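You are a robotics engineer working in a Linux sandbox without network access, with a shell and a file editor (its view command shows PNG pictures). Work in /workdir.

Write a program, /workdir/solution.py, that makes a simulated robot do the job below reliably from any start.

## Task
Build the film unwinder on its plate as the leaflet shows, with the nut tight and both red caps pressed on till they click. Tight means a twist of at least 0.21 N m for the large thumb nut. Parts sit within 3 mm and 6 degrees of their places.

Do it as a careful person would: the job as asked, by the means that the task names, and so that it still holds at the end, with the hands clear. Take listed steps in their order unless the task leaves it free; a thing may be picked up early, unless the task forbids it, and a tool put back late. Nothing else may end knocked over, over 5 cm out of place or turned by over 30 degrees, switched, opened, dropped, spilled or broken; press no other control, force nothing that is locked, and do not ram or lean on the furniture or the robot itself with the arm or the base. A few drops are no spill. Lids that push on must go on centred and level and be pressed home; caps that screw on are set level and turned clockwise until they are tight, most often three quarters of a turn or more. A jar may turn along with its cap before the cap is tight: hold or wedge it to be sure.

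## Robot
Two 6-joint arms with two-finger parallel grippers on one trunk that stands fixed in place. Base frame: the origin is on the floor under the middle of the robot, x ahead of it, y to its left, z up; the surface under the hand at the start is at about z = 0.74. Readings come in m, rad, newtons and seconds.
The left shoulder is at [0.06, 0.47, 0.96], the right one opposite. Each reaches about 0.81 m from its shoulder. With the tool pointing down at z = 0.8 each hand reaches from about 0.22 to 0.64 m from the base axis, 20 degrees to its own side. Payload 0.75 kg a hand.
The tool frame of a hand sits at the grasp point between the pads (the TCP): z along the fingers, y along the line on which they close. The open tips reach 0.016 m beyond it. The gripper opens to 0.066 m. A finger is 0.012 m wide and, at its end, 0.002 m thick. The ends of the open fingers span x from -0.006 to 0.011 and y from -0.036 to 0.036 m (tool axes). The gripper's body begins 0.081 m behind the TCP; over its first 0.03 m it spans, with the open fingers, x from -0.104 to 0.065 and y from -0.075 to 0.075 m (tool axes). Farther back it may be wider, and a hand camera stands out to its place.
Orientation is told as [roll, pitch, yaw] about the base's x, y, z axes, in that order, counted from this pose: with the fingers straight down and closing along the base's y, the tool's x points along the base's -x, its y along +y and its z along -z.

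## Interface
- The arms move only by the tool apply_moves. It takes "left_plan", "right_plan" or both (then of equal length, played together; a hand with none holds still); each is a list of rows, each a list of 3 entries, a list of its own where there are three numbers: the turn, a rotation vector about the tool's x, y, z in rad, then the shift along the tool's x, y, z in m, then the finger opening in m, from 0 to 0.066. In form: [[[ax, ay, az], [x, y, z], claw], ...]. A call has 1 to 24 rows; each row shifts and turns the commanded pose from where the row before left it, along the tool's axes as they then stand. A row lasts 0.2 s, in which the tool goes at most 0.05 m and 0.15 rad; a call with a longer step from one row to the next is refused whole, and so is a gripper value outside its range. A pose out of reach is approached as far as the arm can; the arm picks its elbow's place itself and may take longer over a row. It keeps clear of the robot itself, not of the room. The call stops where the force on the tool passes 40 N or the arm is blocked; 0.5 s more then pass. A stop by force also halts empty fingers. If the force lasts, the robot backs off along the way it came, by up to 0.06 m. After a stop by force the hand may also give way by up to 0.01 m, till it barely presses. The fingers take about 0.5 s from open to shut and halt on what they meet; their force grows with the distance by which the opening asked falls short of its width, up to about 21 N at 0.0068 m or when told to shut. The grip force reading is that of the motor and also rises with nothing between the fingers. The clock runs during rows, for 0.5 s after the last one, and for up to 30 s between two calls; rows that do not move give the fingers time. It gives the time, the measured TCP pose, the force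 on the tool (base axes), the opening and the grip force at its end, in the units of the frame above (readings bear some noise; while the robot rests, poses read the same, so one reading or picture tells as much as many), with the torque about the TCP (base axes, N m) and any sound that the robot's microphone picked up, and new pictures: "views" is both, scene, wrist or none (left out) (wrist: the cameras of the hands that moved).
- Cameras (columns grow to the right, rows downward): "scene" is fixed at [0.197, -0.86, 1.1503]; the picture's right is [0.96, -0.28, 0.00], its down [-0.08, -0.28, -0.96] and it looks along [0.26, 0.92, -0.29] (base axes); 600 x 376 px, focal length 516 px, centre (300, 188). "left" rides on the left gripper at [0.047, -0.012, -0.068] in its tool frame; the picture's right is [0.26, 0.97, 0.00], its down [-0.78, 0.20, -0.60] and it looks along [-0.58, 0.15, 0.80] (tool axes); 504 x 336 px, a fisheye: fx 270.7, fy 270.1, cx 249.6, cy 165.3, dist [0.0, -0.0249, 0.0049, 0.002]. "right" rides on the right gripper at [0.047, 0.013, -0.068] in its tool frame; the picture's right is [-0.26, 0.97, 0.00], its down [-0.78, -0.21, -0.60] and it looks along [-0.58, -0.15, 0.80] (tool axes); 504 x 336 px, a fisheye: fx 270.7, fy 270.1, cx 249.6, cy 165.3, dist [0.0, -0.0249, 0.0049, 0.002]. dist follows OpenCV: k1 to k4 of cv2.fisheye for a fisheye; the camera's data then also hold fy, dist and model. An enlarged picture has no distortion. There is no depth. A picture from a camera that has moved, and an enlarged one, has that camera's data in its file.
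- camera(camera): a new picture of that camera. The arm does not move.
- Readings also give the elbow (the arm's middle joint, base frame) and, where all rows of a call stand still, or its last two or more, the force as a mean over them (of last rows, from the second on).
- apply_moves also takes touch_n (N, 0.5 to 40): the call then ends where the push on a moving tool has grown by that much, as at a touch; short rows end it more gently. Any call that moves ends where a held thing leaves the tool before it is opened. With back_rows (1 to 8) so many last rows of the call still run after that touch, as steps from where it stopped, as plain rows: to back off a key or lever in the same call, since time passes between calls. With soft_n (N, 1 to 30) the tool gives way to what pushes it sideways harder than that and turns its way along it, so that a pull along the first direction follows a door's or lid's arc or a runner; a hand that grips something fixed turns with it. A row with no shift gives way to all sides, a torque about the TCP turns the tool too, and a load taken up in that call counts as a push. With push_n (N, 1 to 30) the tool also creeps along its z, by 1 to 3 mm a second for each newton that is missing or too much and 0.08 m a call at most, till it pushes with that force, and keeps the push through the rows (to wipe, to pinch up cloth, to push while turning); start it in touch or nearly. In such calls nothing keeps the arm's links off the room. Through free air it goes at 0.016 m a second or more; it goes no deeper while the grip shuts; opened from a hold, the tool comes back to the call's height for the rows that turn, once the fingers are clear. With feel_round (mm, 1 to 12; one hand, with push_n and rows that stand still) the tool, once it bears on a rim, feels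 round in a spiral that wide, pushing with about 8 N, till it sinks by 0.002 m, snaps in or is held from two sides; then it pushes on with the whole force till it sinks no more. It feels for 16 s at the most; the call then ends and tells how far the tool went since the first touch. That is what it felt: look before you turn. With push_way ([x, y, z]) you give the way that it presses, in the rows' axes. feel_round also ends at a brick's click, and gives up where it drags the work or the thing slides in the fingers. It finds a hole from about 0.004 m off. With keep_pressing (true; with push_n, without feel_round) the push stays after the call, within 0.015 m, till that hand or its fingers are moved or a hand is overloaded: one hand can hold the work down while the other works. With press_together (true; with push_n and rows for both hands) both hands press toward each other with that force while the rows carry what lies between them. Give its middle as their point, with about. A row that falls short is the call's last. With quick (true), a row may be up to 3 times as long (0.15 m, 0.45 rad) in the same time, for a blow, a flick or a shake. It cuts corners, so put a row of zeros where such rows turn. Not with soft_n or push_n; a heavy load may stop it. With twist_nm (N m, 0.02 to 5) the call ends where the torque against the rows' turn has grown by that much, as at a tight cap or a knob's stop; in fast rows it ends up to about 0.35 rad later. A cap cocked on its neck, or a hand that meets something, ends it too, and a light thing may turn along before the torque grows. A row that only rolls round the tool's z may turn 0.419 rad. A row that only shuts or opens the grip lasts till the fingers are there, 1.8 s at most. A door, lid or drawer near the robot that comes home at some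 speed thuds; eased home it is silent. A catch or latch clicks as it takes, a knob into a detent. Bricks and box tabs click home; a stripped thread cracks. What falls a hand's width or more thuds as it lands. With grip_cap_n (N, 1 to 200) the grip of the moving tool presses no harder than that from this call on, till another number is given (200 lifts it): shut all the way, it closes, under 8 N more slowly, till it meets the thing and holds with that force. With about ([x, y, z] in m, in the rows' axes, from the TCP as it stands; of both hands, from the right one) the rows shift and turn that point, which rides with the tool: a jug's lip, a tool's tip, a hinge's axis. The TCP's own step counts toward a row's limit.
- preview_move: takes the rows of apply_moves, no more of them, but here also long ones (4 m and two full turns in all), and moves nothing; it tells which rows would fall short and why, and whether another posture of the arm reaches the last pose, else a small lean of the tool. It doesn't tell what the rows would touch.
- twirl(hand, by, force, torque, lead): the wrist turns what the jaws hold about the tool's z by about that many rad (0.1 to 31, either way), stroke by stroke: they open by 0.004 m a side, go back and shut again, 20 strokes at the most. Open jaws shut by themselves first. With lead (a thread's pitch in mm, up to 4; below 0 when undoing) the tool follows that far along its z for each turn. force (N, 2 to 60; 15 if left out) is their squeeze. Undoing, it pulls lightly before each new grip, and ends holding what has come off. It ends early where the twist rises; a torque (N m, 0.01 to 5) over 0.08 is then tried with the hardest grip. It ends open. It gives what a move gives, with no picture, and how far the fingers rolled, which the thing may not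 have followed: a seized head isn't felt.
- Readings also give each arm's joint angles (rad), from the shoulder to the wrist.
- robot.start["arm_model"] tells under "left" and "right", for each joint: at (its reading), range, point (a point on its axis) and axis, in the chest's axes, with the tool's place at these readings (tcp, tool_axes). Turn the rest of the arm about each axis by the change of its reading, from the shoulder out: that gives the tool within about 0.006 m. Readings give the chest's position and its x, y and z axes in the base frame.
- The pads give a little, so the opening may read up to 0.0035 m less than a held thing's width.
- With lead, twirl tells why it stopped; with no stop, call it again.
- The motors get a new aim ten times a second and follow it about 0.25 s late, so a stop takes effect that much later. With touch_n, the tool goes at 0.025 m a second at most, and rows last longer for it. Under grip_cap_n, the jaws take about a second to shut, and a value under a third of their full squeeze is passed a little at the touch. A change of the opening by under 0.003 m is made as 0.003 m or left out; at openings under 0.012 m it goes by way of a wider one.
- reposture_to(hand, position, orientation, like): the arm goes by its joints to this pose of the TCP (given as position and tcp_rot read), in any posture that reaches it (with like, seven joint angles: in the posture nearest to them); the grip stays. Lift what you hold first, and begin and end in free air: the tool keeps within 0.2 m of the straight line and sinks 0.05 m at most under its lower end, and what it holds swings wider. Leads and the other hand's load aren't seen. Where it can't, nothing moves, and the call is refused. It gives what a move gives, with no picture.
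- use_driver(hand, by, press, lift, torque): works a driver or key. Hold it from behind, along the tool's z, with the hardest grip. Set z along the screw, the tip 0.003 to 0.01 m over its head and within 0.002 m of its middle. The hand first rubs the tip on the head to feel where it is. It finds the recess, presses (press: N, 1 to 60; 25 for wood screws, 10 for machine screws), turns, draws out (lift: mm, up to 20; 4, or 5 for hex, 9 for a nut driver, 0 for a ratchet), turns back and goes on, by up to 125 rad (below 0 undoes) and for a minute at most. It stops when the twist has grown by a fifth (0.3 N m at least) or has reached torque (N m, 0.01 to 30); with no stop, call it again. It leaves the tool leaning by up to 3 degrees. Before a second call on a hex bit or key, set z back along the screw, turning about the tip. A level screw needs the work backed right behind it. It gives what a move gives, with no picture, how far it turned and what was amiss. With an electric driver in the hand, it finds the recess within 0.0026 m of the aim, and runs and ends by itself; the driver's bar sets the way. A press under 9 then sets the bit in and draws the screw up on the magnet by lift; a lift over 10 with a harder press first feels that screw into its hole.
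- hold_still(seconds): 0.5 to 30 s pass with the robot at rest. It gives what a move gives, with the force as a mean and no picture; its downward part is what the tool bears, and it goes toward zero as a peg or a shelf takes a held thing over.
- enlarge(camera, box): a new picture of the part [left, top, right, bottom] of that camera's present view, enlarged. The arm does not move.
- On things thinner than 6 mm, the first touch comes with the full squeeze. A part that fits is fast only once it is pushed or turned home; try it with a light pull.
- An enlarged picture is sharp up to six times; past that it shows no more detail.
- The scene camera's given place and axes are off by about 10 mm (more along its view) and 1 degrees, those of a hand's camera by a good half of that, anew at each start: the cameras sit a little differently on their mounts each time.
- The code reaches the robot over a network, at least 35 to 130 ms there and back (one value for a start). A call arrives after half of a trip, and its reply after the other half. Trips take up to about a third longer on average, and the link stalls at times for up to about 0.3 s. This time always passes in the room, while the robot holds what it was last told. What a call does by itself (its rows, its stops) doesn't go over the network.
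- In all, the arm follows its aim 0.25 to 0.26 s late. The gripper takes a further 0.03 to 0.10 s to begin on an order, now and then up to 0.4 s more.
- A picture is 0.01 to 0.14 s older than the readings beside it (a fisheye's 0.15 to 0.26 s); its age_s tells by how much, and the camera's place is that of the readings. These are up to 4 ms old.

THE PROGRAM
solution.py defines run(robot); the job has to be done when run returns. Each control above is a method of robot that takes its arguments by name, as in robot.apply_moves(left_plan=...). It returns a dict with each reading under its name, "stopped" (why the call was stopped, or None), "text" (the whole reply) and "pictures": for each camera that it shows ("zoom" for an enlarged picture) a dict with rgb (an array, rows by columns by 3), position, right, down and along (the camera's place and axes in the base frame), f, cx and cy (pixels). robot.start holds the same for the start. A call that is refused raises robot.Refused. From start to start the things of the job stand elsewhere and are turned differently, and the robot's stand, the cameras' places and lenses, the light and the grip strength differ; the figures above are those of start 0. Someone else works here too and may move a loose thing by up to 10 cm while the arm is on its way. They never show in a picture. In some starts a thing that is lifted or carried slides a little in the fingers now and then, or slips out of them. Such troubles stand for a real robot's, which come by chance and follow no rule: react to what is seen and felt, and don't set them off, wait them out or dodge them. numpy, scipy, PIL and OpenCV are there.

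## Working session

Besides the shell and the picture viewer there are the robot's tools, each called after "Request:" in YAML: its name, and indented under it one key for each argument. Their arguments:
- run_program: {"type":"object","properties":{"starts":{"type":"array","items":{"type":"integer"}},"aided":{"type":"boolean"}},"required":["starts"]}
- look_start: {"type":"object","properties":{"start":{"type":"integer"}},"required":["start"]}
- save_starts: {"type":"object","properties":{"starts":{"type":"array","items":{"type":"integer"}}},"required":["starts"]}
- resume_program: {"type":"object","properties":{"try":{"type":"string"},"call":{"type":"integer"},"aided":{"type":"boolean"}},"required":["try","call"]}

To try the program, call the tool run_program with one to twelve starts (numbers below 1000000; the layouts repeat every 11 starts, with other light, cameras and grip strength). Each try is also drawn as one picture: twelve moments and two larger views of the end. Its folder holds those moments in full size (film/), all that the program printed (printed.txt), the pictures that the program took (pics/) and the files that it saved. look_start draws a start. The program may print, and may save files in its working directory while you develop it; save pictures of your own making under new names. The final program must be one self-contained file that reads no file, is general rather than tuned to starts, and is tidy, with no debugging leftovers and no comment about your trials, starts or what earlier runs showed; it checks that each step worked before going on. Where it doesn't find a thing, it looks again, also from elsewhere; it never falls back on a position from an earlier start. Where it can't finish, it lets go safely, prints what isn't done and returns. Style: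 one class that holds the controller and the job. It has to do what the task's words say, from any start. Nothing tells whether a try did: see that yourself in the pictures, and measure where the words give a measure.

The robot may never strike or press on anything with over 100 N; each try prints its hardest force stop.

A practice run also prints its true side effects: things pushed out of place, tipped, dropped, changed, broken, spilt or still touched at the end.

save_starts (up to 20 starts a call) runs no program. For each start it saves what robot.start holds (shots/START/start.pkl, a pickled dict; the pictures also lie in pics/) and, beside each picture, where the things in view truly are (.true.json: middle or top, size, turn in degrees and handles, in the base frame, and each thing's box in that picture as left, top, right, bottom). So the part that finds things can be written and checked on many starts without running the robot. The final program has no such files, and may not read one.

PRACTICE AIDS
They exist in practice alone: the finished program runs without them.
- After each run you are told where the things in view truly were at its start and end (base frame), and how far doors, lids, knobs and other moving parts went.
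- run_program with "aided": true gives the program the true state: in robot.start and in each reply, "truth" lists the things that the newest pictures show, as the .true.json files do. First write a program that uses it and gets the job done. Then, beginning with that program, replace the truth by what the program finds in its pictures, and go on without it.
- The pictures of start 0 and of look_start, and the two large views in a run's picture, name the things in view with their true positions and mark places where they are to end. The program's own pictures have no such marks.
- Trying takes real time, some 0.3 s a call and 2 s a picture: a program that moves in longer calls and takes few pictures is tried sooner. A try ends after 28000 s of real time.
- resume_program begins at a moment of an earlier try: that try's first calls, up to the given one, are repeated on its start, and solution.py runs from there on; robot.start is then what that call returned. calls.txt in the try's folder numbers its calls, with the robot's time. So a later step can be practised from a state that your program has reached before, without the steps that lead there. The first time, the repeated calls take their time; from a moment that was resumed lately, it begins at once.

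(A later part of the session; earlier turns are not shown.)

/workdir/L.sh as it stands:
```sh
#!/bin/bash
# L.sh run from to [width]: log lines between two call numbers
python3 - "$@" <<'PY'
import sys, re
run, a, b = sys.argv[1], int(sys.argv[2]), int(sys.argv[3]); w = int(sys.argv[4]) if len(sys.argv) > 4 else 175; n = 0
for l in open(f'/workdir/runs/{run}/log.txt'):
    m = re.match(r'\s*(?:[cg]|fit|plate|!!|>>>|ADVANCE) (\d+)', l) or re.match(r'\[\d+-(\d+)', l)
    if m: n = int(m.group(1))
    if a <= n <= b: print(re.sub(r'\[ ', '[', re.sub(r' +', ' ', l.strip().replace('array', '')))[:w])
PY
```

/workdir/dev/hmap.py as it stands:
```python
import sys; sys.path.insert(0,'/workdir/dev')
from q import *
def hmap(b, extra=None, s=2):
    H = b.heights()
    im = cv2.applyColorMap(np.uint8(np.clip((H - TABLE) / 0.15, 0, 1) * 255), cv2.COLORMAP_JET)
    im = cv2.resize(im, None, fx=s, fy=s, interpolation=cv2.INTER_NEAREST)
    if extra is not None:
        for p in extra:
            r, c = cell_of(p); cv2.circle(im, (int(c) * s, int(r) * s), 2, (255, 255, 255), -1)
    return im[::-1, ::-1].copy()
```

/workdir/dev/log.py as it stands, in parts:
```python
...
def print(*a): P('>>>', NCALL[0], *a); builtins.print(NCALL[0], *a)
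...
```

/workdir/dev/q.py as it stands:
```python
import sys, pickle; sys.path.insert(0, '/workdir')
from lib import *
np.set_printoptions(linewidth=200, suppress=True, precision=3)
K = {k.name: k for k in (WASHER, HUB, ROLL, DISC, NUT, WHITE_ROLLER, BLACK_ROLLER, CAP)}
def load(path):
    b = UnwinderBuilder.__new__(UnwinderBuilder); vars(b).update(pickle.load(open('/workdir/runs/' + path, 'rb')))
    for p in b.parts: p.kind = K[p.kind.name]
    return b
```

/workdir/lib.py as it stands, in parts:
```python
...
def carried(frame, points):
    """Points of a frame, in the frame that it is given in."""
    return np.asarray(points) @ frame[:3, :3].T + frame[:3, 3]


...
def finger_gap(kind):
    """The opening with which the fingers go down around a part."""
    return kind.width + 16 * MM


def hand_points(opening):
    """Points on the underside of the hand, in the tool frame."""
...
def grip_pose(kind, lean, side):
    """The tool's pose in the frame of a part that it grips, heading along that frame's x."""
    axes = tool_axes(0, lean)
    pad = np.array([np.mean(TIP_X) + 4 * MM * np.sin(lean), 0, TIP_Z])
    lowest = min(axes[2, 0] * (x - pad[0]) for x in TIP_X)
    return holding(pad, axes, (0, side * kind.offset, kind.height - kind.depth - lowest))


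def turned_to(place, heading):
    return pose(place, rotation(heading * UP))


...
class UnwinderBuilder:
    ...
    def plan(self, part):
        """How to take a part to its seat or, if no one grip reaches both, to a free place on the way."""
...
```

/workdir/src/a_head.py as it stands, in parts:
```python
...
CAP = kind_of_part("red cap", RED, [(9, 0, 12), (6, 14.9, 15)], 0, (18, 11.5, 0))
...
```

Request:
run_program:
  starts: [39,40,41,42,43,44,45,46,47,48,49]

```text
start 39: the program ran to its end; ended at 756 s after 681 calls; force stops 0; side effects: none; picture: runs/025_start39/film.png
truly, at the start (base frame, m): brake washer middle [0.445, -0.154, 0.744], turned -165.0 degrees; roll hub middle [0.336, -0.287, 0.756], turned 96.0 degrees; guard film roll middle [0.314, 0.02, 0.755], turned -119.0 degrees; clamp disc middle [0.333, -0.137, 0.747], turned 108.0 degrees; black guide roller middle [0.562, 0.002, 0.762], turned 99.0 degrees; white guide roller middle [0.442, -0.334, 0.762], turned 60.0 degrees; large thumb nut middle [0.65, -0.236, 0.747], turned 131.0 degrees; red end cap middle [0.434, -0.231, 0.747], turned -77.0 degrees; red end cap middle [0.62, -0.18, 0.747], turned 100.0 degrees; yellow lead middle [0.376, 0.129, 0.743]; yellow plug middle [0.501, 0.107, 0.746], turned 90.0 degrees; blue lead middle [0.376, 0.217, 0.743]; yellow plug middle [0.501, 0.151, 0.746], turned 90.0 degrees; blue plug middle [0.501, 0.195, 0.746], turned 90.0 degrees; blue plug middle [0.501, 0.239, 0.746], turned 90.0 degrees; red lead middle [0.376, 0.305, 0.743]
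truly, at the end (base frame, m): brake washer middle [0.53, -0.119, 0.752], turned -138.0 degrees; roll hub middle [0.53, -0.12, 0.772], turned 97.0 degrees; guard film roll middle [0.53, -0.12, 0.774], turned -162.0 degrees; clamp disc middle [0.53, -0.119, 0.796], turned 90.0 degrees; black guide roller middle [0.497, -0.217, 0.77], turned 22.0 degrees; white guide roller middle [0.564, -0.216, 0.77], turned 69.0 degrees; large thumb nut middle [0.53, -0.12, 0.81], turned 145.0 degrees; red end cap middle [0.563, -0.217, 0.801], turned -86.0 degrees; red end cap middle [0.497, -0.217, 0.801], turned 108.0 degrees; red lead middle [0.376, 0.305, 0.743]; blue lead middle [0.376, 0.217, 0.743]; red tape gun middle [0.459, -0.471, 0.769], turned 10.0 degrees; yellow lead middle [0.376, 0.129, 0.743]; blue plug middle [0.501, 0.195, 0.746], turned 90.0 degrees; brown carton left bottom flap middle [0.33, -0.635, 0.748], turned to 0.0 degrees (shut 90.0, open 0.0); yellow plug middle [0.501, 0.151, 0.746], turned 90.0 degrees
truly, parts that move: brown carton left bottom flap turns from 90 (shut) to 0 (open) degrees: 0 at the start, 0 to 0 on the way, 0 at the end; brown carton left wall turns from 90 (shut) to 0 (open) degrees: 2 at the start, 2 to 2 on the way, 2 at the end; brown carton left top flap turns from 90 (shut) to 0 (open) degrees: 0 at the start, 0 to 0 on the way, 0 at the end
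678 The film unwinder is built.

start 40: the program ran to its end; ended at 775 s after 694 calls; force stops 0; side effects: none; picture: runs/025_start40/film.png
truly, at the start (base frame, m): brake washer middle [0.555, 0.226, 0.744], turned 171.0 degrees; roll hub middle [0.322, -0.11, 0.756], turned 178.0 degrees; guard film roll middle [0.339, 0.222, 0.755], turned -103.0 degrees; clamp disc middle [0.365, 0.028, 0.747], turned -82.0 degrees; black guide roller middle [0.464, 0.167, 0.762], turned -61.0 degrees; white guide roller middle [0.563, -0.122, 0.762], turned 123.0 degrees; large thumb nut middle [0.624, 0.106, 0.747], turned -106.0 degrees; red end cap middle [0.404, -0.065, 0.747], turned -33.0 degrees; red end cap middle [0.479, -0.116, 0.747], turned -99.0 degrees; yellow lead middle [0.376, 0.329, 0.743]; blue lead middle [0.376, 0.417, 0.743]; yellow plug middle [0.501, 0.307, 0.746], turned 90.0 degrees; yellow plug middle [0.501, 0.351, 0.746], turned 90.0 degrees; blue plug middle [0.501, 0.395, 0.746], turned 90.0 degrees; blue plug middle [0.501, 0.439, 0.746], turned 90.0 degrees; red lead middle [0.376, 0.505, 0.743]
truly, at the end (base frame, m): brake washer middle [0.53, 0.081, 0.752], turned 152.0 degrees; roll hub middle [0.53, 0.08, 0.772], turned -157.0 degrees; guard film roll middle [0.531, 0.079, 0.774], turned -51.0 degrees; clamp disc middle [0.53, 0.081, 0.796], turned -72.0 degrees; black guide roller middle [0.498, -0.017, 0.77], turned -129.0 degrees; white guide roller middle [0.563, -0.016, 0.77], turned 166.0 degrees; large thumb nut middle [0.53, 0.08, 0.81], turned -35.0 degrees; red end cap middle [0.563, -0.017, 0.801], turned 19.0 degrees; red end cap middle [0.497, -0.017, 0.801], turned -64.0 degrees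; brown carton left bottom flap middle [0.33, -0.435, 0.748], turned to 0.0 degrees (shut 90.0, open 0.0); yellow lead middle [0.376, 0.329, 0.743]; brown carton front bottom flap middle [0.326, -0.465, 0.742], turned to 0.0 degrees (shut 90.0, open 0.0); blue lead middle [0.376, 0.417, 0.743]; brown carton left wall middle [0.405, -0.435, 0.748], turned to 2.0 degrees (shut 90.0, open 0.0); red lead middle [0.376, 0.505, 0.743]; red tape gun middle [0.459, -0.271, 0.769], turned 10.0 degrees
truly, parts that move: brown carton left bottom flap turns from 90 (shut) to 0 (open) degrees: 0 at the start, 0 to 0 on the way, 0 at the end; brown carton left wall turns from 90 (shut) to 0 (open) degrees: 2 at the start, 2 to 2 on the way, 2 at the end; brown carton front bottom flap turns from 90 (shut) to 0 (open) degrees: 0 at the start, 0 to 0 on the way, 0 at the end; brown carton left top flap turns from 90 (shut) to 0 (open) degrees: 0 at the start, 0 to 0 on the way, 0 at the end; brown carton front top flap turns from 90 (shut) to 0 (open) degrees: 0 at the start, 0 to 0 on the way, 0 at the end; brown carton back bottom flap turns from 90 (shut) to 0 (open) degrees: 0 at the start, 0 to 0 on the way, 0 at the end
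691 The film unwinder is built.

start 41: the program ran to its end; ended at 890 s after 804 calls; force stops 0; side effects: none; picture: runs/025_start41/film.png
truly, at the start (base frame, m): brake washer middle [0.44, -0.259, 0.744], turned -57.0 degrees; roll hub middle [0.333, -0.249, 0.756], turned 10.0 degrees; guard film roll middle [0.315, 0.036, 0.755], turned -89.0 degrees; clamp disc middle [0.279, -0.119, 0.747], turned -4.0 degrees; black guide roller middle [0.578, -0.254, 0.762], turned -31.0 degrees; white guide roller middle [0.52, 0.031, 0.762], turned -19.0 degrees; large thumb nut middle [0.614, -0.179, 0.747], turned 96.0 degrees; red end cap middle [0.603, 0.061, 0.747], turned -168.0 degrees; red end cap middle [0.597, -0.088, 0.747], turned 30.0 degrees; yellow lead middle [0.326, 0.179, 0.743]; yellow plug middle [0.451, 0.157, 0.746], turned 90.0 degrees; yellow plug middle [0.451, 0.201, 0.746], turned 90.0 degrees; blue plug middle [0.451, 0.245, 0.746], turned 90.0 degrees; blue lead middle [0.326, 0.267, 0.743]; blue plug middle [0.451, 0.289, 0.746], turned 90.0 degrees; red tape gun middle [0.409, -0.421, 0.769], turned 10.0 degrees
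truly, at the end (base frame, m): brake washer middle [0.481, -0.07, 0.752], turned -39.0 degrees; roll hub middle [0.481, -0.07, 0.772], turned 23.0 degrees; guard film roll middle [0.481, -0.07, 0.774], turned -97.0 degrees; clamp disc middle [0.48, -0.069, 0.796], turned -21.0 degrees; black guide roller middle [0.447, -0.166, 0.77], turned -22.0 degrees; white guide roller middle [0.514, -0.167, 0.77], turned -73.0 degrees; large thumb nut middle [0.48, -0.07, 0.81], turned 116.0 degrees; red end cap middle [0.513, -0.167, 0.801], turned 25.0 degrees; red end cap middle [0.447, -0.167, 0.801], turned 81.0 degrees; red lead middle [0.326, 0.355, 0.743]; blue lead middle [0.326, 0.267, 0.743]; red tape gun middle [0.409, -0.421, 0.769], turned 10.0 degrees; yellow lead middle [0.326, 0.179, 0.743]; red plug middle [0.451, 0.333, 0.746], turned 90.0 degrees; red plug middle [0.451, 0.377, 0.746], turned 90.0 degrees; blue plug middle [0.451, 0.289, 0.746], turned 90.0 degrees
truly, parts that move: brown carton left bottom flap turns from 90 (shut) to 0 (open) degrees: 0 at the start, 0 to 0 on the way, 0 at the end; brown carton left top flap turns from 90 (shut) to 0 (open) degrees: 0 at the start, 0 to 0 on the way, 0 at the end; brown carton left wall turns from 90 (shut) to 0 (open) degrees: 2 at the start, 2 to 2 on the way, 2 at the end
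606 Mishap: the fingers met something at the red cap
622 Mishap: the fingers met something at the red cap
636 Mishap: the fingers met something at the red cap
650 Mishap: the fingers met something at the red cap
664 Mishap: the fingers met something at the red cap
801 The film unwinder is built.

start 42: the program ran to its end; ended at 931 s after 787 calls; force stops 0; side effects: none; picture: runs/025_start42/film.png
truly, at the start (base frame, m): brake washer middle [0.424, 0.032, 0.744], turned -34.0 degrees; roll hub middle [0.324, -0.214, 0.756], turned -90.0 degrees; guard film roll middle [0.327, 0.106, 0.755], turned -91.0 degrees; clamp disc middle [0.361, -0.072, 0.747], turned 7.0 degrees; black guide roller middle [0.485, 0.09, 0.762], turned 97.0 degrees; white guide roller middle [0.473, -0.221, 0.762], turned 107.0 degrees; large thumb nut middle [0.52, 0.16, 0.747], turned 76.0 degrees; red end cap middle [0.437, 0.128, 0.747], turned 168.0 degrees; red end cap middle [0.554, -0.215, 0.747], turned 167.0 degrees; yellow lead middle [0.376, 0.229, 0.743]; yellow plug middle [0.501, 0.207, 0.746], turned 90.0 degrees; yellow plug middle [0.501, 0.251, 0.746], turned 90.0 degrees; blue lead middle [0.376, 0.317, 0.743]; blue plug middle [0.501, 0.295, 0.746], turned 90.0 degrees; blue plug middle [0.501, 0.339, 0.746], turned 90.0 degrees; red plug middle [0.501, 0.383, 0.746], turned 90.0 degrees
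truly, at the end (base frame, m): brake washer middle [0.53, -0.019, 0.752], turned -43.0 degrees; roll hub middle [0.53, -0.02, 0.772], turned -13.0 degrees; guard film roll middle [0.53, -0.02, 0.774], turned -110.0 degrees; clamp disc middle [0.531, -0.02, 0.796], turned -63.0 degrees; black guide roller middle [0.497, -0.116, 0.77], turned 21.0 degrees; white guide roller middle [0.564, -0.116, 0.77], turned 141.0 degrees; large thumb nut middle [0.53, -0.02, 0.81], turned -11.0 degrees; red end cap middle [0.563, -0.117, 0.801], turned -166.0 degrees; red end cap middle [0.497, -0.117, 0.801], turned 19.0 degrees; blue lead middle [0.376, 0.317, 0.743]; red lead middle [0.376, 0.405, 0.743]; yellow lead middle [0.376, 0.229, 0.743]; red tape gun middle [0.459, -0.371, 0.769], turned 10.0 degrees; brown carton left bottom flap middle [0.33, -0.535, 0.748], turned to 0.0 degrees (shut 90.0, open 0.0); blue plug middle [0.501, 0.339, 0.746], turned 90.0 degrees; red plug middle [0.501, 0.383, 0.746], turned 90.0 degrees
truly, parts that move: brown carton left bottom flap turns from 90 (shut) to 0 (open) degrees: 0 at the start, 0 to 0 on the way, 0 at the end; brown carton front bottom flap turns from 90 (shut) to 0 (open) degrees: 0 at the start, 0 to 0 on the way, 0 at the end; brown carton left wall turns from 90 (shut) to 0 (open) degrees: 2 at the start, 2 to 2 on the way, 2 at the end; brown carton left top flap turns from 90 (shut) to 0 (open) degrees: 0 at the start, 0 to 0 on the way, 0 at the end; brown carton front top flap turns from 90 (shut) to 0 (open) degrees: 0 at the start, 0 to 0 on the way, 0 at the end
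716 Mishap: the red cap is not where it was seen
784 The film unwinder is built.

start 43: the program ran to its end; ended at 800 s after 732 calls; force stops 0; side effects: none; picture: runs/025_start43/film.png
truly, at the start (base frame, m): brake washer middle [0.648, -0.139, 0.744], turned 5.0 degrees; roll hub middle [0.372, -0.259, 0.756], turned -97.0 degrees; guard film roll middle [0.306, 0.059, 0.755], turned 111.0 degrees; clamp disc middle [0.41, -0.114, 0.747], turned -60.0 degrees; black guide roller middle [0.505, -0.245, 0.762], turned -79.0 degrees; white guide roller middle [0.272, -0.209, 0.762], turned -142.0 degrees; large thumb nut middle [0.469, 0.017, 0.747], turned -141.0 degrees; red end cap middle [0.421, 0.081, 0.747], turned 132.0 degrees; red end cap middle [0.319, -0.09, 0.747], turned -132.0 degrees; yellow lead middle [0.376, 0.179, 0.743]; yellow plug middle [0.501, 0.157, 0.746], turned 90.0 degrees; yellow plug middle [0.501, 0.201, 0.746], turned 90.0 degrees; blue lead middle [0.376, 0.267, 0.743]; blue plug middle [0.501, 0.245, 0.746], turned 90.0 degrees; red tape gun middle [0.459, -0.421, 0.769], turned 10.0 degrees; blue plug middle [0.501, 0.289, 0.746], turned 90.0 degrees
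truly, at the end (base frame, m): roll hub middle [0.53, -0.07, 0.772], turned 135.0 degrees; guard film roll middle [0.529, -0.07, 0.774], turned 78.0 degrees; clamp disc middle [0.531, -0.07, 0.796], turned -59.0 degrees; black guide roller middle [0.497, -0.167, 0.77], turned -70.0 degrees; white guide roller middle [0.563, -0.167, 0.77], turned -160.0 degrees; large thumb nut middle [0.53, -0.07, 0.81], turned -125.0 degrees; red end cap middle [0.563, -0.167, 0.801], turned 106.0 degrees; red end cap middle [0.497, -0.167, 0.801], turned -151.0 degrees; red lead middle [0.376, 0.355, 0.743]; blue lead middle [0.376, 0.267, 0.743]; red tape gun middle [0.459, -0.421, 0.769], turned 10.0 degrees; yellow lead middle [0.376, 0.179, 0.743]; brown carton left bottom flap middle [0.33, -0.585, 0.748], turned to 0.0 degrees (shut 90.0, open 0.0); blue plug middle [0.501, 0.245, 0.746], turned 90.0 degrees; brown carton left wall middle [0.405, -0.585, 0.748], turned to 2.0 degrees (shut 90.0, open 0.0); brown carton front bottom flap middle [0.326, -0.615, 0.742], turned to 0.0 degrees (shut 90.0, open 0.0)
truly, parts that move: brown carton left bottom flap turns from 90 (shut) to 0 (open) degrees: 0 at the start, 0 to 0 on the way, 0 at the end; brown carton left wall turns from 90 (shut) to 0 (open) degrees: 2 at the start, 2 to 2 on the way, 2 at the end; brown carton left top flap turns from 90 (shut) to 0 (open) degrees: 0 at the start, 0 to 0 on the way, 0 at the end; brown carton front bottom flap turns from 90 (shut) to 0 (open) degrees: 0 at the start, 0 to 0 on the way, 0 at the end
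114 Mishap: the roll hub is not where it was seen
729 The film unwinder is built.

start 44: the program ran to its end; ended at 838 s after 701 calls; force stops 0; side effects: none; picture: runs/025_start44/film.png
truly, at the start (base frame, m): brake washer middle [0.625, -0.157, 0.744], turned 161.0 degrees; roll hub middle [0.28, -0.224, 0.756], turned -105.0 degrees; guard film roll middle [0.322, 0.089, 0.755], turned -88.0 degrees; clamp disc middle [0.248, -0.064, 0.747], turned -46.0 degrees; black guide roller middle [0.474, -0.236, 0.762], turned -136.0 degrees; white guide roller middle [0.625, -0.223, 0.762], turned -103.0 degrees; large thumb nut middle [0.367, -0.096, 0.747], turned 87.0 degrees; red end cap middle [0.524, -0.284, 0.747], turned -118.0 degrees; red end cap middle [0.606, -0.048, 0.747], turned -147.0 degrees; yellow lead middle [0.326, 0.179, 0.743]; yellow plug middle [0.451, 0.157, 0.746], turned 90.0 degrees; yellow plug middle [0.451, 0.201, 0.746], turned 90.0 degrees; blue plug middle [0.451, 0.245, 0.746], turned 90.0 degrees; blue lead middle [0.326, 0.267, 0.743]; blue plug middle [0.451, 0.289, 0.746], turned 90.0 degrees; red tape gun middle [0.409, -0.421, 0.769], turned 10.0 degrees
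truly, at the end (base frame, m): roll hub middle [0.48, -0.07, 0.772], turned -115.0 degrees; guard film roll middle [0.481, -0.069, 0.774], turned -96.0 degrees; clamp disc middle [0.48, -0.069, 0.796], turned -71.0 degrees; black guide roller middle [0.446, -0.167, 0.77], turned -128.0 degrees; white guide roller middle [0.513, -0.166, 0.77], turned -95.0 degrees; large thumb nut middle [0.48, -0.07, 0.81], turned 75.0 degrees; red end cap middle [0.447, -0.167, 0.801], turned -101.0 degrees; red end cap middle [0.513, -0.167, 0.801], turned -113.0 degrees; red lead middle [0.326, 0.355, 0.743]; blue lead middle [0.326, 0.267, 0.743]; red tape gun middle [0.409, -0.421, 0.769], turned 10.0 degrees; yellow lead middle [0.326, 0.179, 0.743]; red plug middle [0.451, 0.333, 0.746], turned 90.0 degrees; red plug middle [0.451, 0.377, 0.746], turned 90.0 degrees; blue plug middle [0.451, 0.289, 0.746], turned 90.0 degrees; white plug middle [0.451, 0.421, 0.746], turned 90.0 degrees
truly, parts that move: brown carton left bottom flap turns from 90 (shut) to 0 (open) degrees: 0 at the start, 0 to 0 on the way, 0 at the end; brown carton left top flap turns from 90 (shut) to 0 (open) degrees: 0 at the start, 0 to 0 on the way, 0 at the end
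698 The film unwinder is built.

start 45: the program ran to its end; ended at 802 s after 706 calls; force stops 0; side effects: none; picture: runs/025_start45/film.png
truly, at the start (base frame, m): brake washer middle [0.605, 0.219, 0.744], turned 96.0 degrees; roll hub middle [0.314, -0.094, 0.756], turned -85.0 degrees; guard film roll middle [0.386, 0.209, 0.755], turned 17.0 degrees; clamp disc middle [0.326, 0.041, 0.747], turned 85.0 degrees; black guide roller middle [0.515, -0.081, 0.762], turned -125.0 degrees; white guide roller middle [0.587, -0.134, 0.762], turned 42.0 degrees; large thumb nut middle [0.412, 0.06, 0.747], turned -45.0 degrees; red end cap middle [0.63, 0.087, 0.747], turned -104.0 degrees; red end cap middle [0.441, -0.051, 0.747], turned -60.0 degrees; red tape gun middle [0.459, -0.271, 0.769], turned 10.0 degrees; yellow lead middle [0.376, 0.329, 0.743]; yellow plug middle [0.501, 0.307, 0.746], turned 90.0 degrees; blue lead middle [0.376, 0.417, 0.743]; yellow plug middle [0.501, 0.351, 0.746], turned 90.0 degrees; brown carton left bottom flap middle [0.33, -0.435, 0.748], turned to 0.0 degrees (shut 90.0, open 0.0); blue plug middle [0.501, 0.395, 0.746], turned 90.0 degrees
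truly, at the end (base frame, m): brake washer middle [0.531, 0.08, 0.752], turned 78.0 degrees; roll hub middle [0.531, 0.08, 0.772], turned -58.0 degrees; guard film roll middle [0.531, 0.08, 0.774], turned -27.0 degrees; clamp disc middle [0.529, 0.08, 0.796], turned 102.0 degrees; black guide roller middle [0.497, -0.017, 0.77], turned -125.0 degrees; white guide roller middle [0.564, -0.017, 0.77], turned 86.0 degrees; large thumb nut middle [0.53, 0.08, 0.81], turned -17.0 degrees; red end cap middle [0.497, -0.017, 0.801], turned -130.0 degrees; red end cap middle [0.563, -0.017, 0.801], turned -8.0 degrees; brown carton left bottom flap middle [0.33, -0.435, 0.748], turned to 0.0 degrees (shut 90.0, open 0.0); yellow lead middle [0.376, 0.329, 0.743]; blue lead middle [0.376, 0.417, 0.743]; brown carton front bottom flap middle [0.326, -0.465, 0.742], turned to 0.0 degrees (shut 90.0, open 0.0); brown carton left wall middle [0.405, -0.435, 0.748], turned to 2.0 degrees (shut 90.0, open 0.0); brown carton middle [0.405, -0.465, 0.742], turned -90.0 degrees; red lead middle [0.376, 0.505, 0.743]
truly, parts that move: brown carton left bottom flap turns from 90 (shut) to 0 (open) degrees: 0 at the start, 0 to 0 on the way, 0 at the end; brown carton left wall turns from 90 (shut) to 0 (open) degrees: 2 at the start, 2 to 2 on the way, 2 at the end; brown carton left top flap turns from 90 (shut) to 0 (open) degrees: 0 at the start, 0 to 0 on the way, 0 at the end; brown carton front bottom flap turns from 90 (shut) to 0 (open) degrees: 0 at the start, 0 to 0 on the way, 0 at the end; brown carton back bottom flap turns from 90 (shut) to 0 (open) degrees: 0 at the start, 0 to 0 on the way, 0 at the end
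703 The film unwinder is built.

start 46: the program ran to its end; ended at 807 s after 732 calls; force stops 0; side effects: none; picture: runs/025_start46/film.png
truly, at the start (base frame, m): brake washer middle [0.302, -0.053, 0.744], turned 84.0 degrees; roll hub middle [0.318, -0.261, 0.756], turned -88.0 degrees; guard film roll middle [0.334, 0.071, 0.755], turned -61.0 degrees; clamp disc middle [0.507, 0.069, 0.747], turned -151.0 degrees; black guide roller middle [0.344, -0.154, 0.762], turned -97.0 degrees; white guide roller middle [0.369, -0.097, 0.762], turned -70.0 degrees; large thumb nut middle [0.514, -0.272, 0.747], turned 14.0 degrees; red end cap middle [0.616, -0.184, 0.747], turned 154.0 degrees; red end cap middle [0.587, -0.117, 0.747], turned 85.0 degrees; red tape gun middle [0.409, -0.421, 0.769], turned 10.0 degrees; yellow lead middle [0.326, 0.179, 0.743]; yellow plug middle [0.451, 0.157, 0.746], turned 90.0 degrees; yellow plug middle [0.451, 0.201, 0.746], turned 90.0 degrees; blue lead middle [0.326, 0.267, 0.743]; blue plug middle [0.451, 0.245, 0.746], turned 90.0 degrees; unwinder leaflet middle [0.749, -0.126, 0.873], turned -92.0 degrees
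truly, at the end (base frame, m): brake washer middle [0.481, -0.07, 0.752], turned 67.0 degrees; roll hub middle [0.48, -0.07, 0.772], turned -78.0 degrees; guard film roll middle [0.479, -0.071, 0.774], turned -80.0 degrees; clamp disc middle [0.48, -0.07, 0.796], turned 170.0 degrees; black guide roller middle [0.447, -0.167, 0.77], turned -102.0 degrees; white guide roller middle [0.514, -0.167, 0.77], turned -100.0 degrees; large thumb nut middle [0.48, -0.07, 0.81], turned 42.0 degrees; red end cap middle [0.447, -0.167, 0.801], turned 180.0 degrees; red end cap middle [0.513, -0.167, 0.801], turned 83.0 degrees; red lead middle [0.326, 0.355, 0.743]; blue lead middle [0.326, 0.267, 0.743]; red tape gun middle [0.409, -0.421, 0.769], turned 10.0 degrees; yellow lead middle [0.326, 0.179, 0.743]; red plug middle [0.451, 0.333, 0.746], turned 90.0 degrees; red plug middle [0.451, 0.377, 0.746], turned 90.0 degrees; blue plug middle [0.451, 0.289, 0.746], turned 90.0 degrees
truly, parts that move: brown carton left bottom flap turns from 90 (shut) to 0 (open) degrees: 0 at the start, 0 to 0 on the way, 0 at the end; brown carton left wall turns from 90 (shut) to 0 (open) degrees: 2 at the start, 2 to 2 on the way, 2 at the end
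227 Mishap: the clamp disc is not where it was seen
729 The film unwinder is built.

start 47: the program ran to its end; ended at 918 s after 794 calls; force stops 0; side effects: none; picture: runs/025_start47/film.png
truly, at the start (base frame, m): brake washer middle [0.608, -0.057, 0.744], turned 115.0 degrees; roll hub middle [0.324, -0.199, 0.756], turned -88.0 degrees; guard film roll middle [0.321, 0.086, 0.755], turned -180.0 degrees; clamp disc middle [0.291, -0.048, 0.747], turned 150.0 degrees; black guide roller middle [0.466, -0.212, 0.762], turned -1.0 degrees; white guide roller middle [0.606, -0.289, 0.762], turned 0.0 degrees; large thumb nut middle [0.592, -0.167, 0.747], turned -163.0 degrees; red end cap middle [0.55, 0.15, 0.747], turned 108.0 degrees; red end cap middle [0.507, 0.143, 0.747], turned 77.0 degrees; yellow lead middle [0.326, 0.229, 0.743]; red tape gun middle [0.409, -0.371, 0.769], turned 10.0 degrees; yellow plug middle [0.451, 0.207, 0.746], turned 90.0 degrees; yellow plug middle [0.451, 0.251, 0.746], turned 90.0 degrees; blue lead middle [0.326, 0.317, 0.743]; blue plug middle [0.451, 0.295, 0.746], turned 90.0 degrees; blue plug middle [0.451, 0.339, 0.746], turned 90.0 degrees
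truly, at the end (base frame, m): roll hub middle [0.48, -0.02, 0.772], turned -155.0 degrees; guard film roll middle [0.481, -0.02, 0.774], turned 161.0 degrees; clamp disc middle [0.48, -0.019, 0.796], turned 132.0 degrees; black guide roller middle [0.447, -0.117, 0.77], turned 7.0 degrees; white guide roller middle [0.514, -0.117, 0.77], turned 19.0 degrees; large thumb nut middle [0.48, -0.02, 0.81], turned -163.0 degrees; red end cap middle [0.447, -0.117, 0.801], turned 19.0 degrees; red end cap middle [0.513, -0.117, 0.801], turned 24.0 degrees; blue lead middle [0.326, 0.317, 0.743]; red lead middle [0.326, 0.405, 0.743]; red tape gun middle [0.409, -0.371, 0.769], turned 10.0 degrees; yellow lead middle [0.326, 0.229, 0.743]; blue plug middle [0.451, 0.339, 0.746], turned 90.0 degrees; red plug middle [0.451, 0.383, 0.746], turned 90.0 degrees; brown carton left bottom flap middle [0.28, -0.535, 0.748], turned to 0.0 degrees (shut 90.0, open 0.0); blue plug middle [0.451, 0.295, 0.746], turned 90.0 degrees
truly, parts that move: brown carton left bottom flap turns from 90 (shut) to 0 (open) degrees: 0 at the start, 0 to 0 on the way, 0 at the end; brown carton left wall turns from 90 (shut) to 0 (open) degrees: 2 at the start, 2 to 2 on the way, 2 at the end; brown carton left top flap turns from 90 (shut) to 0 (open) degrees: 0 at the start, 0 to 0 on the way, 0 at the end; brown carton front bottom flap turns from 90 (shut) to 0 (open) degrees: 0 at the start, 0 to 0 on the way, 0 at the end
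791 The film unwinder is built.

start 48: the program ran to its end; ended at 799 s after 681 calls; force stops 0; side effects: none; picture: runs/025_start48/film.png
truly, at the start (base frame, m): brake washer middle [0.214, -0.134, 0.744], turned -169.0 degrees; roll hub middle [0.311, -0.288, 0.756], turned -145.0 degrees; guard film roll middle [0.315, 0.017, 0.755], turned -127.0 degrees; clamp disc middle [0.318, -0.136, 0.747], turned -34.0 degrees; black guide roller middle [0.594, -0.138, 0.762], turned 55.0 degrees; white guide roller middle [0.431, -0.008, 0.762], turned -2.0 degrees; large thumb nut middle [0.601, -0.224, 0.747], turned -117.0 degrees; red end cap middle [0.556, -0.323, 0.747], turned -91.0 degrees; red end cap middle [0.595, -0.346, 0.747], turned 45.0 degrees; yellow lead middle [0.326, 0.129, 0.743]; yellow plug middle [0.451, 0.107, 0.746], turned 90.0 degrees; yellow plug middle [0.451, 0.151, 0.746], turned 90.0 degrees; blue plug middle [0.451, 0.195, 0.746], turned 90.0 degrees; blue lead middle [0.326, 0.217, 0.743]; blue plug middle [0.451, 0.239, 0.746], turned 90.0 degrees; red plug middle [0.451, 0.283, 0.746], turned 90.0 degrees
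truly, at the end (base frame, m): brake washer middle [0.48, -0.12, 0.752], turned -57.0 degrees; roll hub middle [0.48, -0.12, 0.772], turned -136.0 degrees; guard film roll middle [0.481, -0.119, 0.774], turned -156.0 degrees; clamp disc middle [0.481, -0.12, 0.796], turned -42.0 degrees; black guide roller middle [0.448, -0.217, 0.77], turned 106.0 degrees; white guide roller middle [0.514, -0.217, 0.77], turned -27.0 degrees; large thumb nut middle [0.48, -0.12, 0.81], turned -106.0 degrees; red end cap middle [0.447, -0.217, 0.801], turned -31.0 degrees; red end cap middle [0.513, -0.217, 0.801], turned 97.0 degrees; red lead middle [0.326, 0.305, 0.743]; blue lead middle [0.326, 0.217, 0.743]; red tape gun middle [0.409, -0.471, 0.769], turned 10.0 degrees; white plug middle [0.451, 0.371, 0.746], turned 90.0 degrees; red plug middle [0.451, 0.327, 0.746], turned 90.0 degrees; red plug middle [0.451, 0.283, 0.746], turned 90.0 degrees; blue plug middle [0.451, 0.239, 0.746], turned 90.0 degrees
678 The film unwinder is built.

start 49: the program ran to its end; ended at 726 s after 663 calls; force stops 0; side effects: none; picture: runs/025_start49/film.png
truly, at the start (base frame, m): brake washer middle [0.537, 0.033, 0.744], turned -77.0 degrees; roll hub middle [0.281, -0.255, 0.756], turned 80.0 degrees; guard film roll middle [0.323, 0.079, 0.755], turned -94.0 degrees; clamp disc middle [0.278, -0.118, 0.747], turned -156.0 degrees; black guide roller middle [0.321, -0.008, 0.762], turned 78.0 degrees; white guide roller middle [0.484, -0.299, 0.762], turned 29.0 degrees; large thumb nut middle [0.583, -0.062, 0.747], turned -56.0 degrees; red end cap middle [0.394, -0.083, 0.747], turned 139.0 degrees; red end cap middle [0.409, -0.269, 0.747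], turned -51.0 degrees; yellow lead middle [0.326, 0.179, 0.743]; yellow plug middle [0.451, 0.157, 0.746], turned 90.0 degrees; yellow plug middle [0.451, 0.201, 0.746], turned 90.0 degrees; blue lead middle [0.326, 0.267, 0.743]; blue plug middle [0.451, 0.245, 0.746], turned 90.0 degrees; blue plug middle [0.451, 0.289, 0.746], turned 90.0 degrees; red plug middle [0.451, 0.333, 0.746], turned 90.0 degrees
truly, at the end (base frame, m): brake washer middle [0.48, -0.071, 0.752], turned -69.0 degrees; roll hub middle [0.48, -0.07, 0.772], turned 78.0 degrees; guard film roll middle [0.48, -0.069, 0.774], turned -104.0 degrees; clamp disc middle [0.479, -0.07, 0.796], turned 176.0 degrees; black guide roller middle [0.447, -0.167, 0.77], turned 52.0 degrees; white guide roller middle [0.513, -0.167, 0.77], turned 39.0 degrees; large thumb nut middle [0.48, -0.07, 0.81], turned -54.0 degrees; red end cap middle [0.513, -0.167, 0.801], turned 156.0 degrees; red end cap middle [0.447, -0.167, 0.801], turned -44.0 degrees; red lead middle [0.326, 0.355, 0.743]; blue lead middle [0.326, 0.267, 0.743]; red tape gun middle [0.409, -0.421, 0.769], turned 10.0 degrees; red plug middle [0.451, 0.333, 0.746], turned 90.0 degrees; yellow lead middle [0.326, 0.179, 0.743]; blue plug middle [0.451, 0.289, 0.746], turned 90.0 degrees; white plug middle [0.451, 0.421, 0.746], turned 90.0 degrees
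truly, parts that move: brown carton left bottom flap turns from 90 (shut) to 0 (open) degrees: 0 at the start, 0 to 0 on the way, 0 at the end; brown carton left wall turns from 90 (shut) to 0 (open) degrees: 2 at the start, 2 to 2 on the way, 2 at the end; brown carton left top flap turns from 90 (shut) to 0 (open) degrees: 0 at the start, 0 to 0 on the way, 0 at the end
660 The film unwinder is built.
```

```bash
cd /workdir; cp -r src bak/src_025; ./L.sh 025_start41 590 690 190 | grep -E "plan|Mishap|lower|^g .* 7[0-9][0-9]|^c 60[2-6]" ; python3 - <<'E'
import sys; sys.path.insert(0,'/workdir/dev')
from hmap import *
import glob
f=[x for x in sorted(glob.glob('/workdir/runs/025_start41/at*.pkl')) if 585<int(x.split('at')[-1][:-4])<600][-1]
b=load(f.split('runs/')[1]); cap=b.parts[7]; print(f, cap.frame[:3,3])
p=b.plan(cap); print(p)
tool=turned_to(cap.frame[:3,3],p.taking)@grip_pose(CAP,p.way[1],0)
pts=carried(tool,hand_points(finger_gap(CAP)))
cv2.imwrite('v/a.png',hmap(b,pts))
E
```

```text
[591-591 t=680] plan ('red cap', 'left', [0.68, 0.0, 8.17, -0.15, -0.3], ([0.4, -0.1, 0.7]))
c 602 ask [0.7 -0. -6. ] got [0.9 0.7 -5.9] at [126. 166.8 21. ] F [-12.3 10.6 3.8] lead [-0.6 14.3 -9.2 -24.4 -1.3 18. ] w 34.1
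c 603 ask [0.1 -0.5 -6. ] got [2.1 -0.5 -4. ] at [128.1 166.3 17. ] F [-6.7 5.9 3.1] lead [5. 11.6 1.3 -23.6 -5.6 16.8] w 34.1
c 604 ask [-1.2 -0.1 -6. ] got [-0.4 -0.8 -2.6] at [127.7 165.5 14.4] F [-1.9 1.7 5.2] lead [3.4 18.5 1.5 -7.7 1.4 6.1] w 34.1
c 605 ask [-0.9 0.4 -6. ] got [0.2 0.3 -0.5] at [128. 165.8 13.9] F [-17.8 15.4 11.2] lead [2.8 25.7 -4.2 -0.3 -5.8 11.3] w 34.1
[601-606 t=698] lower False [-1.3 0. -14.1 -4.9 6.1 5.1]
>>> 606 Mishap: the fingers met something at the red cap
[607-607 t=700] plan ('red cap', 'left', [0.68, 0.0, 9.67, -0.15, -0.3], ([0.4, -0.1, 0.7]))
[616-622 t=713] lower False [-0.4 1.5 -14.5 5.4 -0.3 0.7]
>>> 622 Mishap: the fingers met something at the red cap
[623-623 t=714] plan ('red cap', 'left', [0.68, 0.0, 11.16, -0.15, -0.3], ([0.4, -0.1, 0.7]))
[631-636 t=726] lower False [-1. -0.4 -13.8 4.5 3.5 -9.3]
>>> 636 Mishap: the fingers met something at the red cap
[637-637 t=728] plan ('red cap', 'left', [0.68, 0.0, 12.68, -0.15, -0.3], ([0.4, -0.1, 0.7]))
[645-650 t=740] lower False [0.3 0.8 -13. -4.4 -0.9 5.3]
>>> 650 Mishap: the fingers met something at the red cap
[651-651 t=742] plan ('red cap', 'left', [0.68, 0.0, 14.18, -0.15, -0.3], ([0.4, -0.1, 0.7]))
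[660-664 t=754] lower False [-0.2 -0.6 -12.6 -0.5 2.2 -4. ]
>>> 664 Mishap: the fingers met something at the red cap
[665-665 t=756] plan ('red cap', 'left', [0.83, 0.0, 15.49, -0.0, -2.4], ([0.3, -0. , 0.7]))
[673-680 t=770] lower True [0.5 -0.6 1.8 1.4 -4.7 1. ]
g 684 l to [316.2 -34.4 781.1] miss [0.3 -0.2 -3.9 -5.4 5.5 3. ] lead [1.9 18.1 -7.6 9. -2. -9.2] q3 1.08 F [-7.4 9.5 3.1] edges [-37.8 11.6]
/workdir/runs/025_start41/at591.pkl [0.608 0.06  0.74 ]
namespace(way=('left', np.float64(0.675), 0), cost=np.float64(8.169305089154285), taking=np.float64(-0.15000000000000124), leaving=np.float64(-0.30000000000000115), stop=array([ 0.37, -0.1 ,  0.74]))
```

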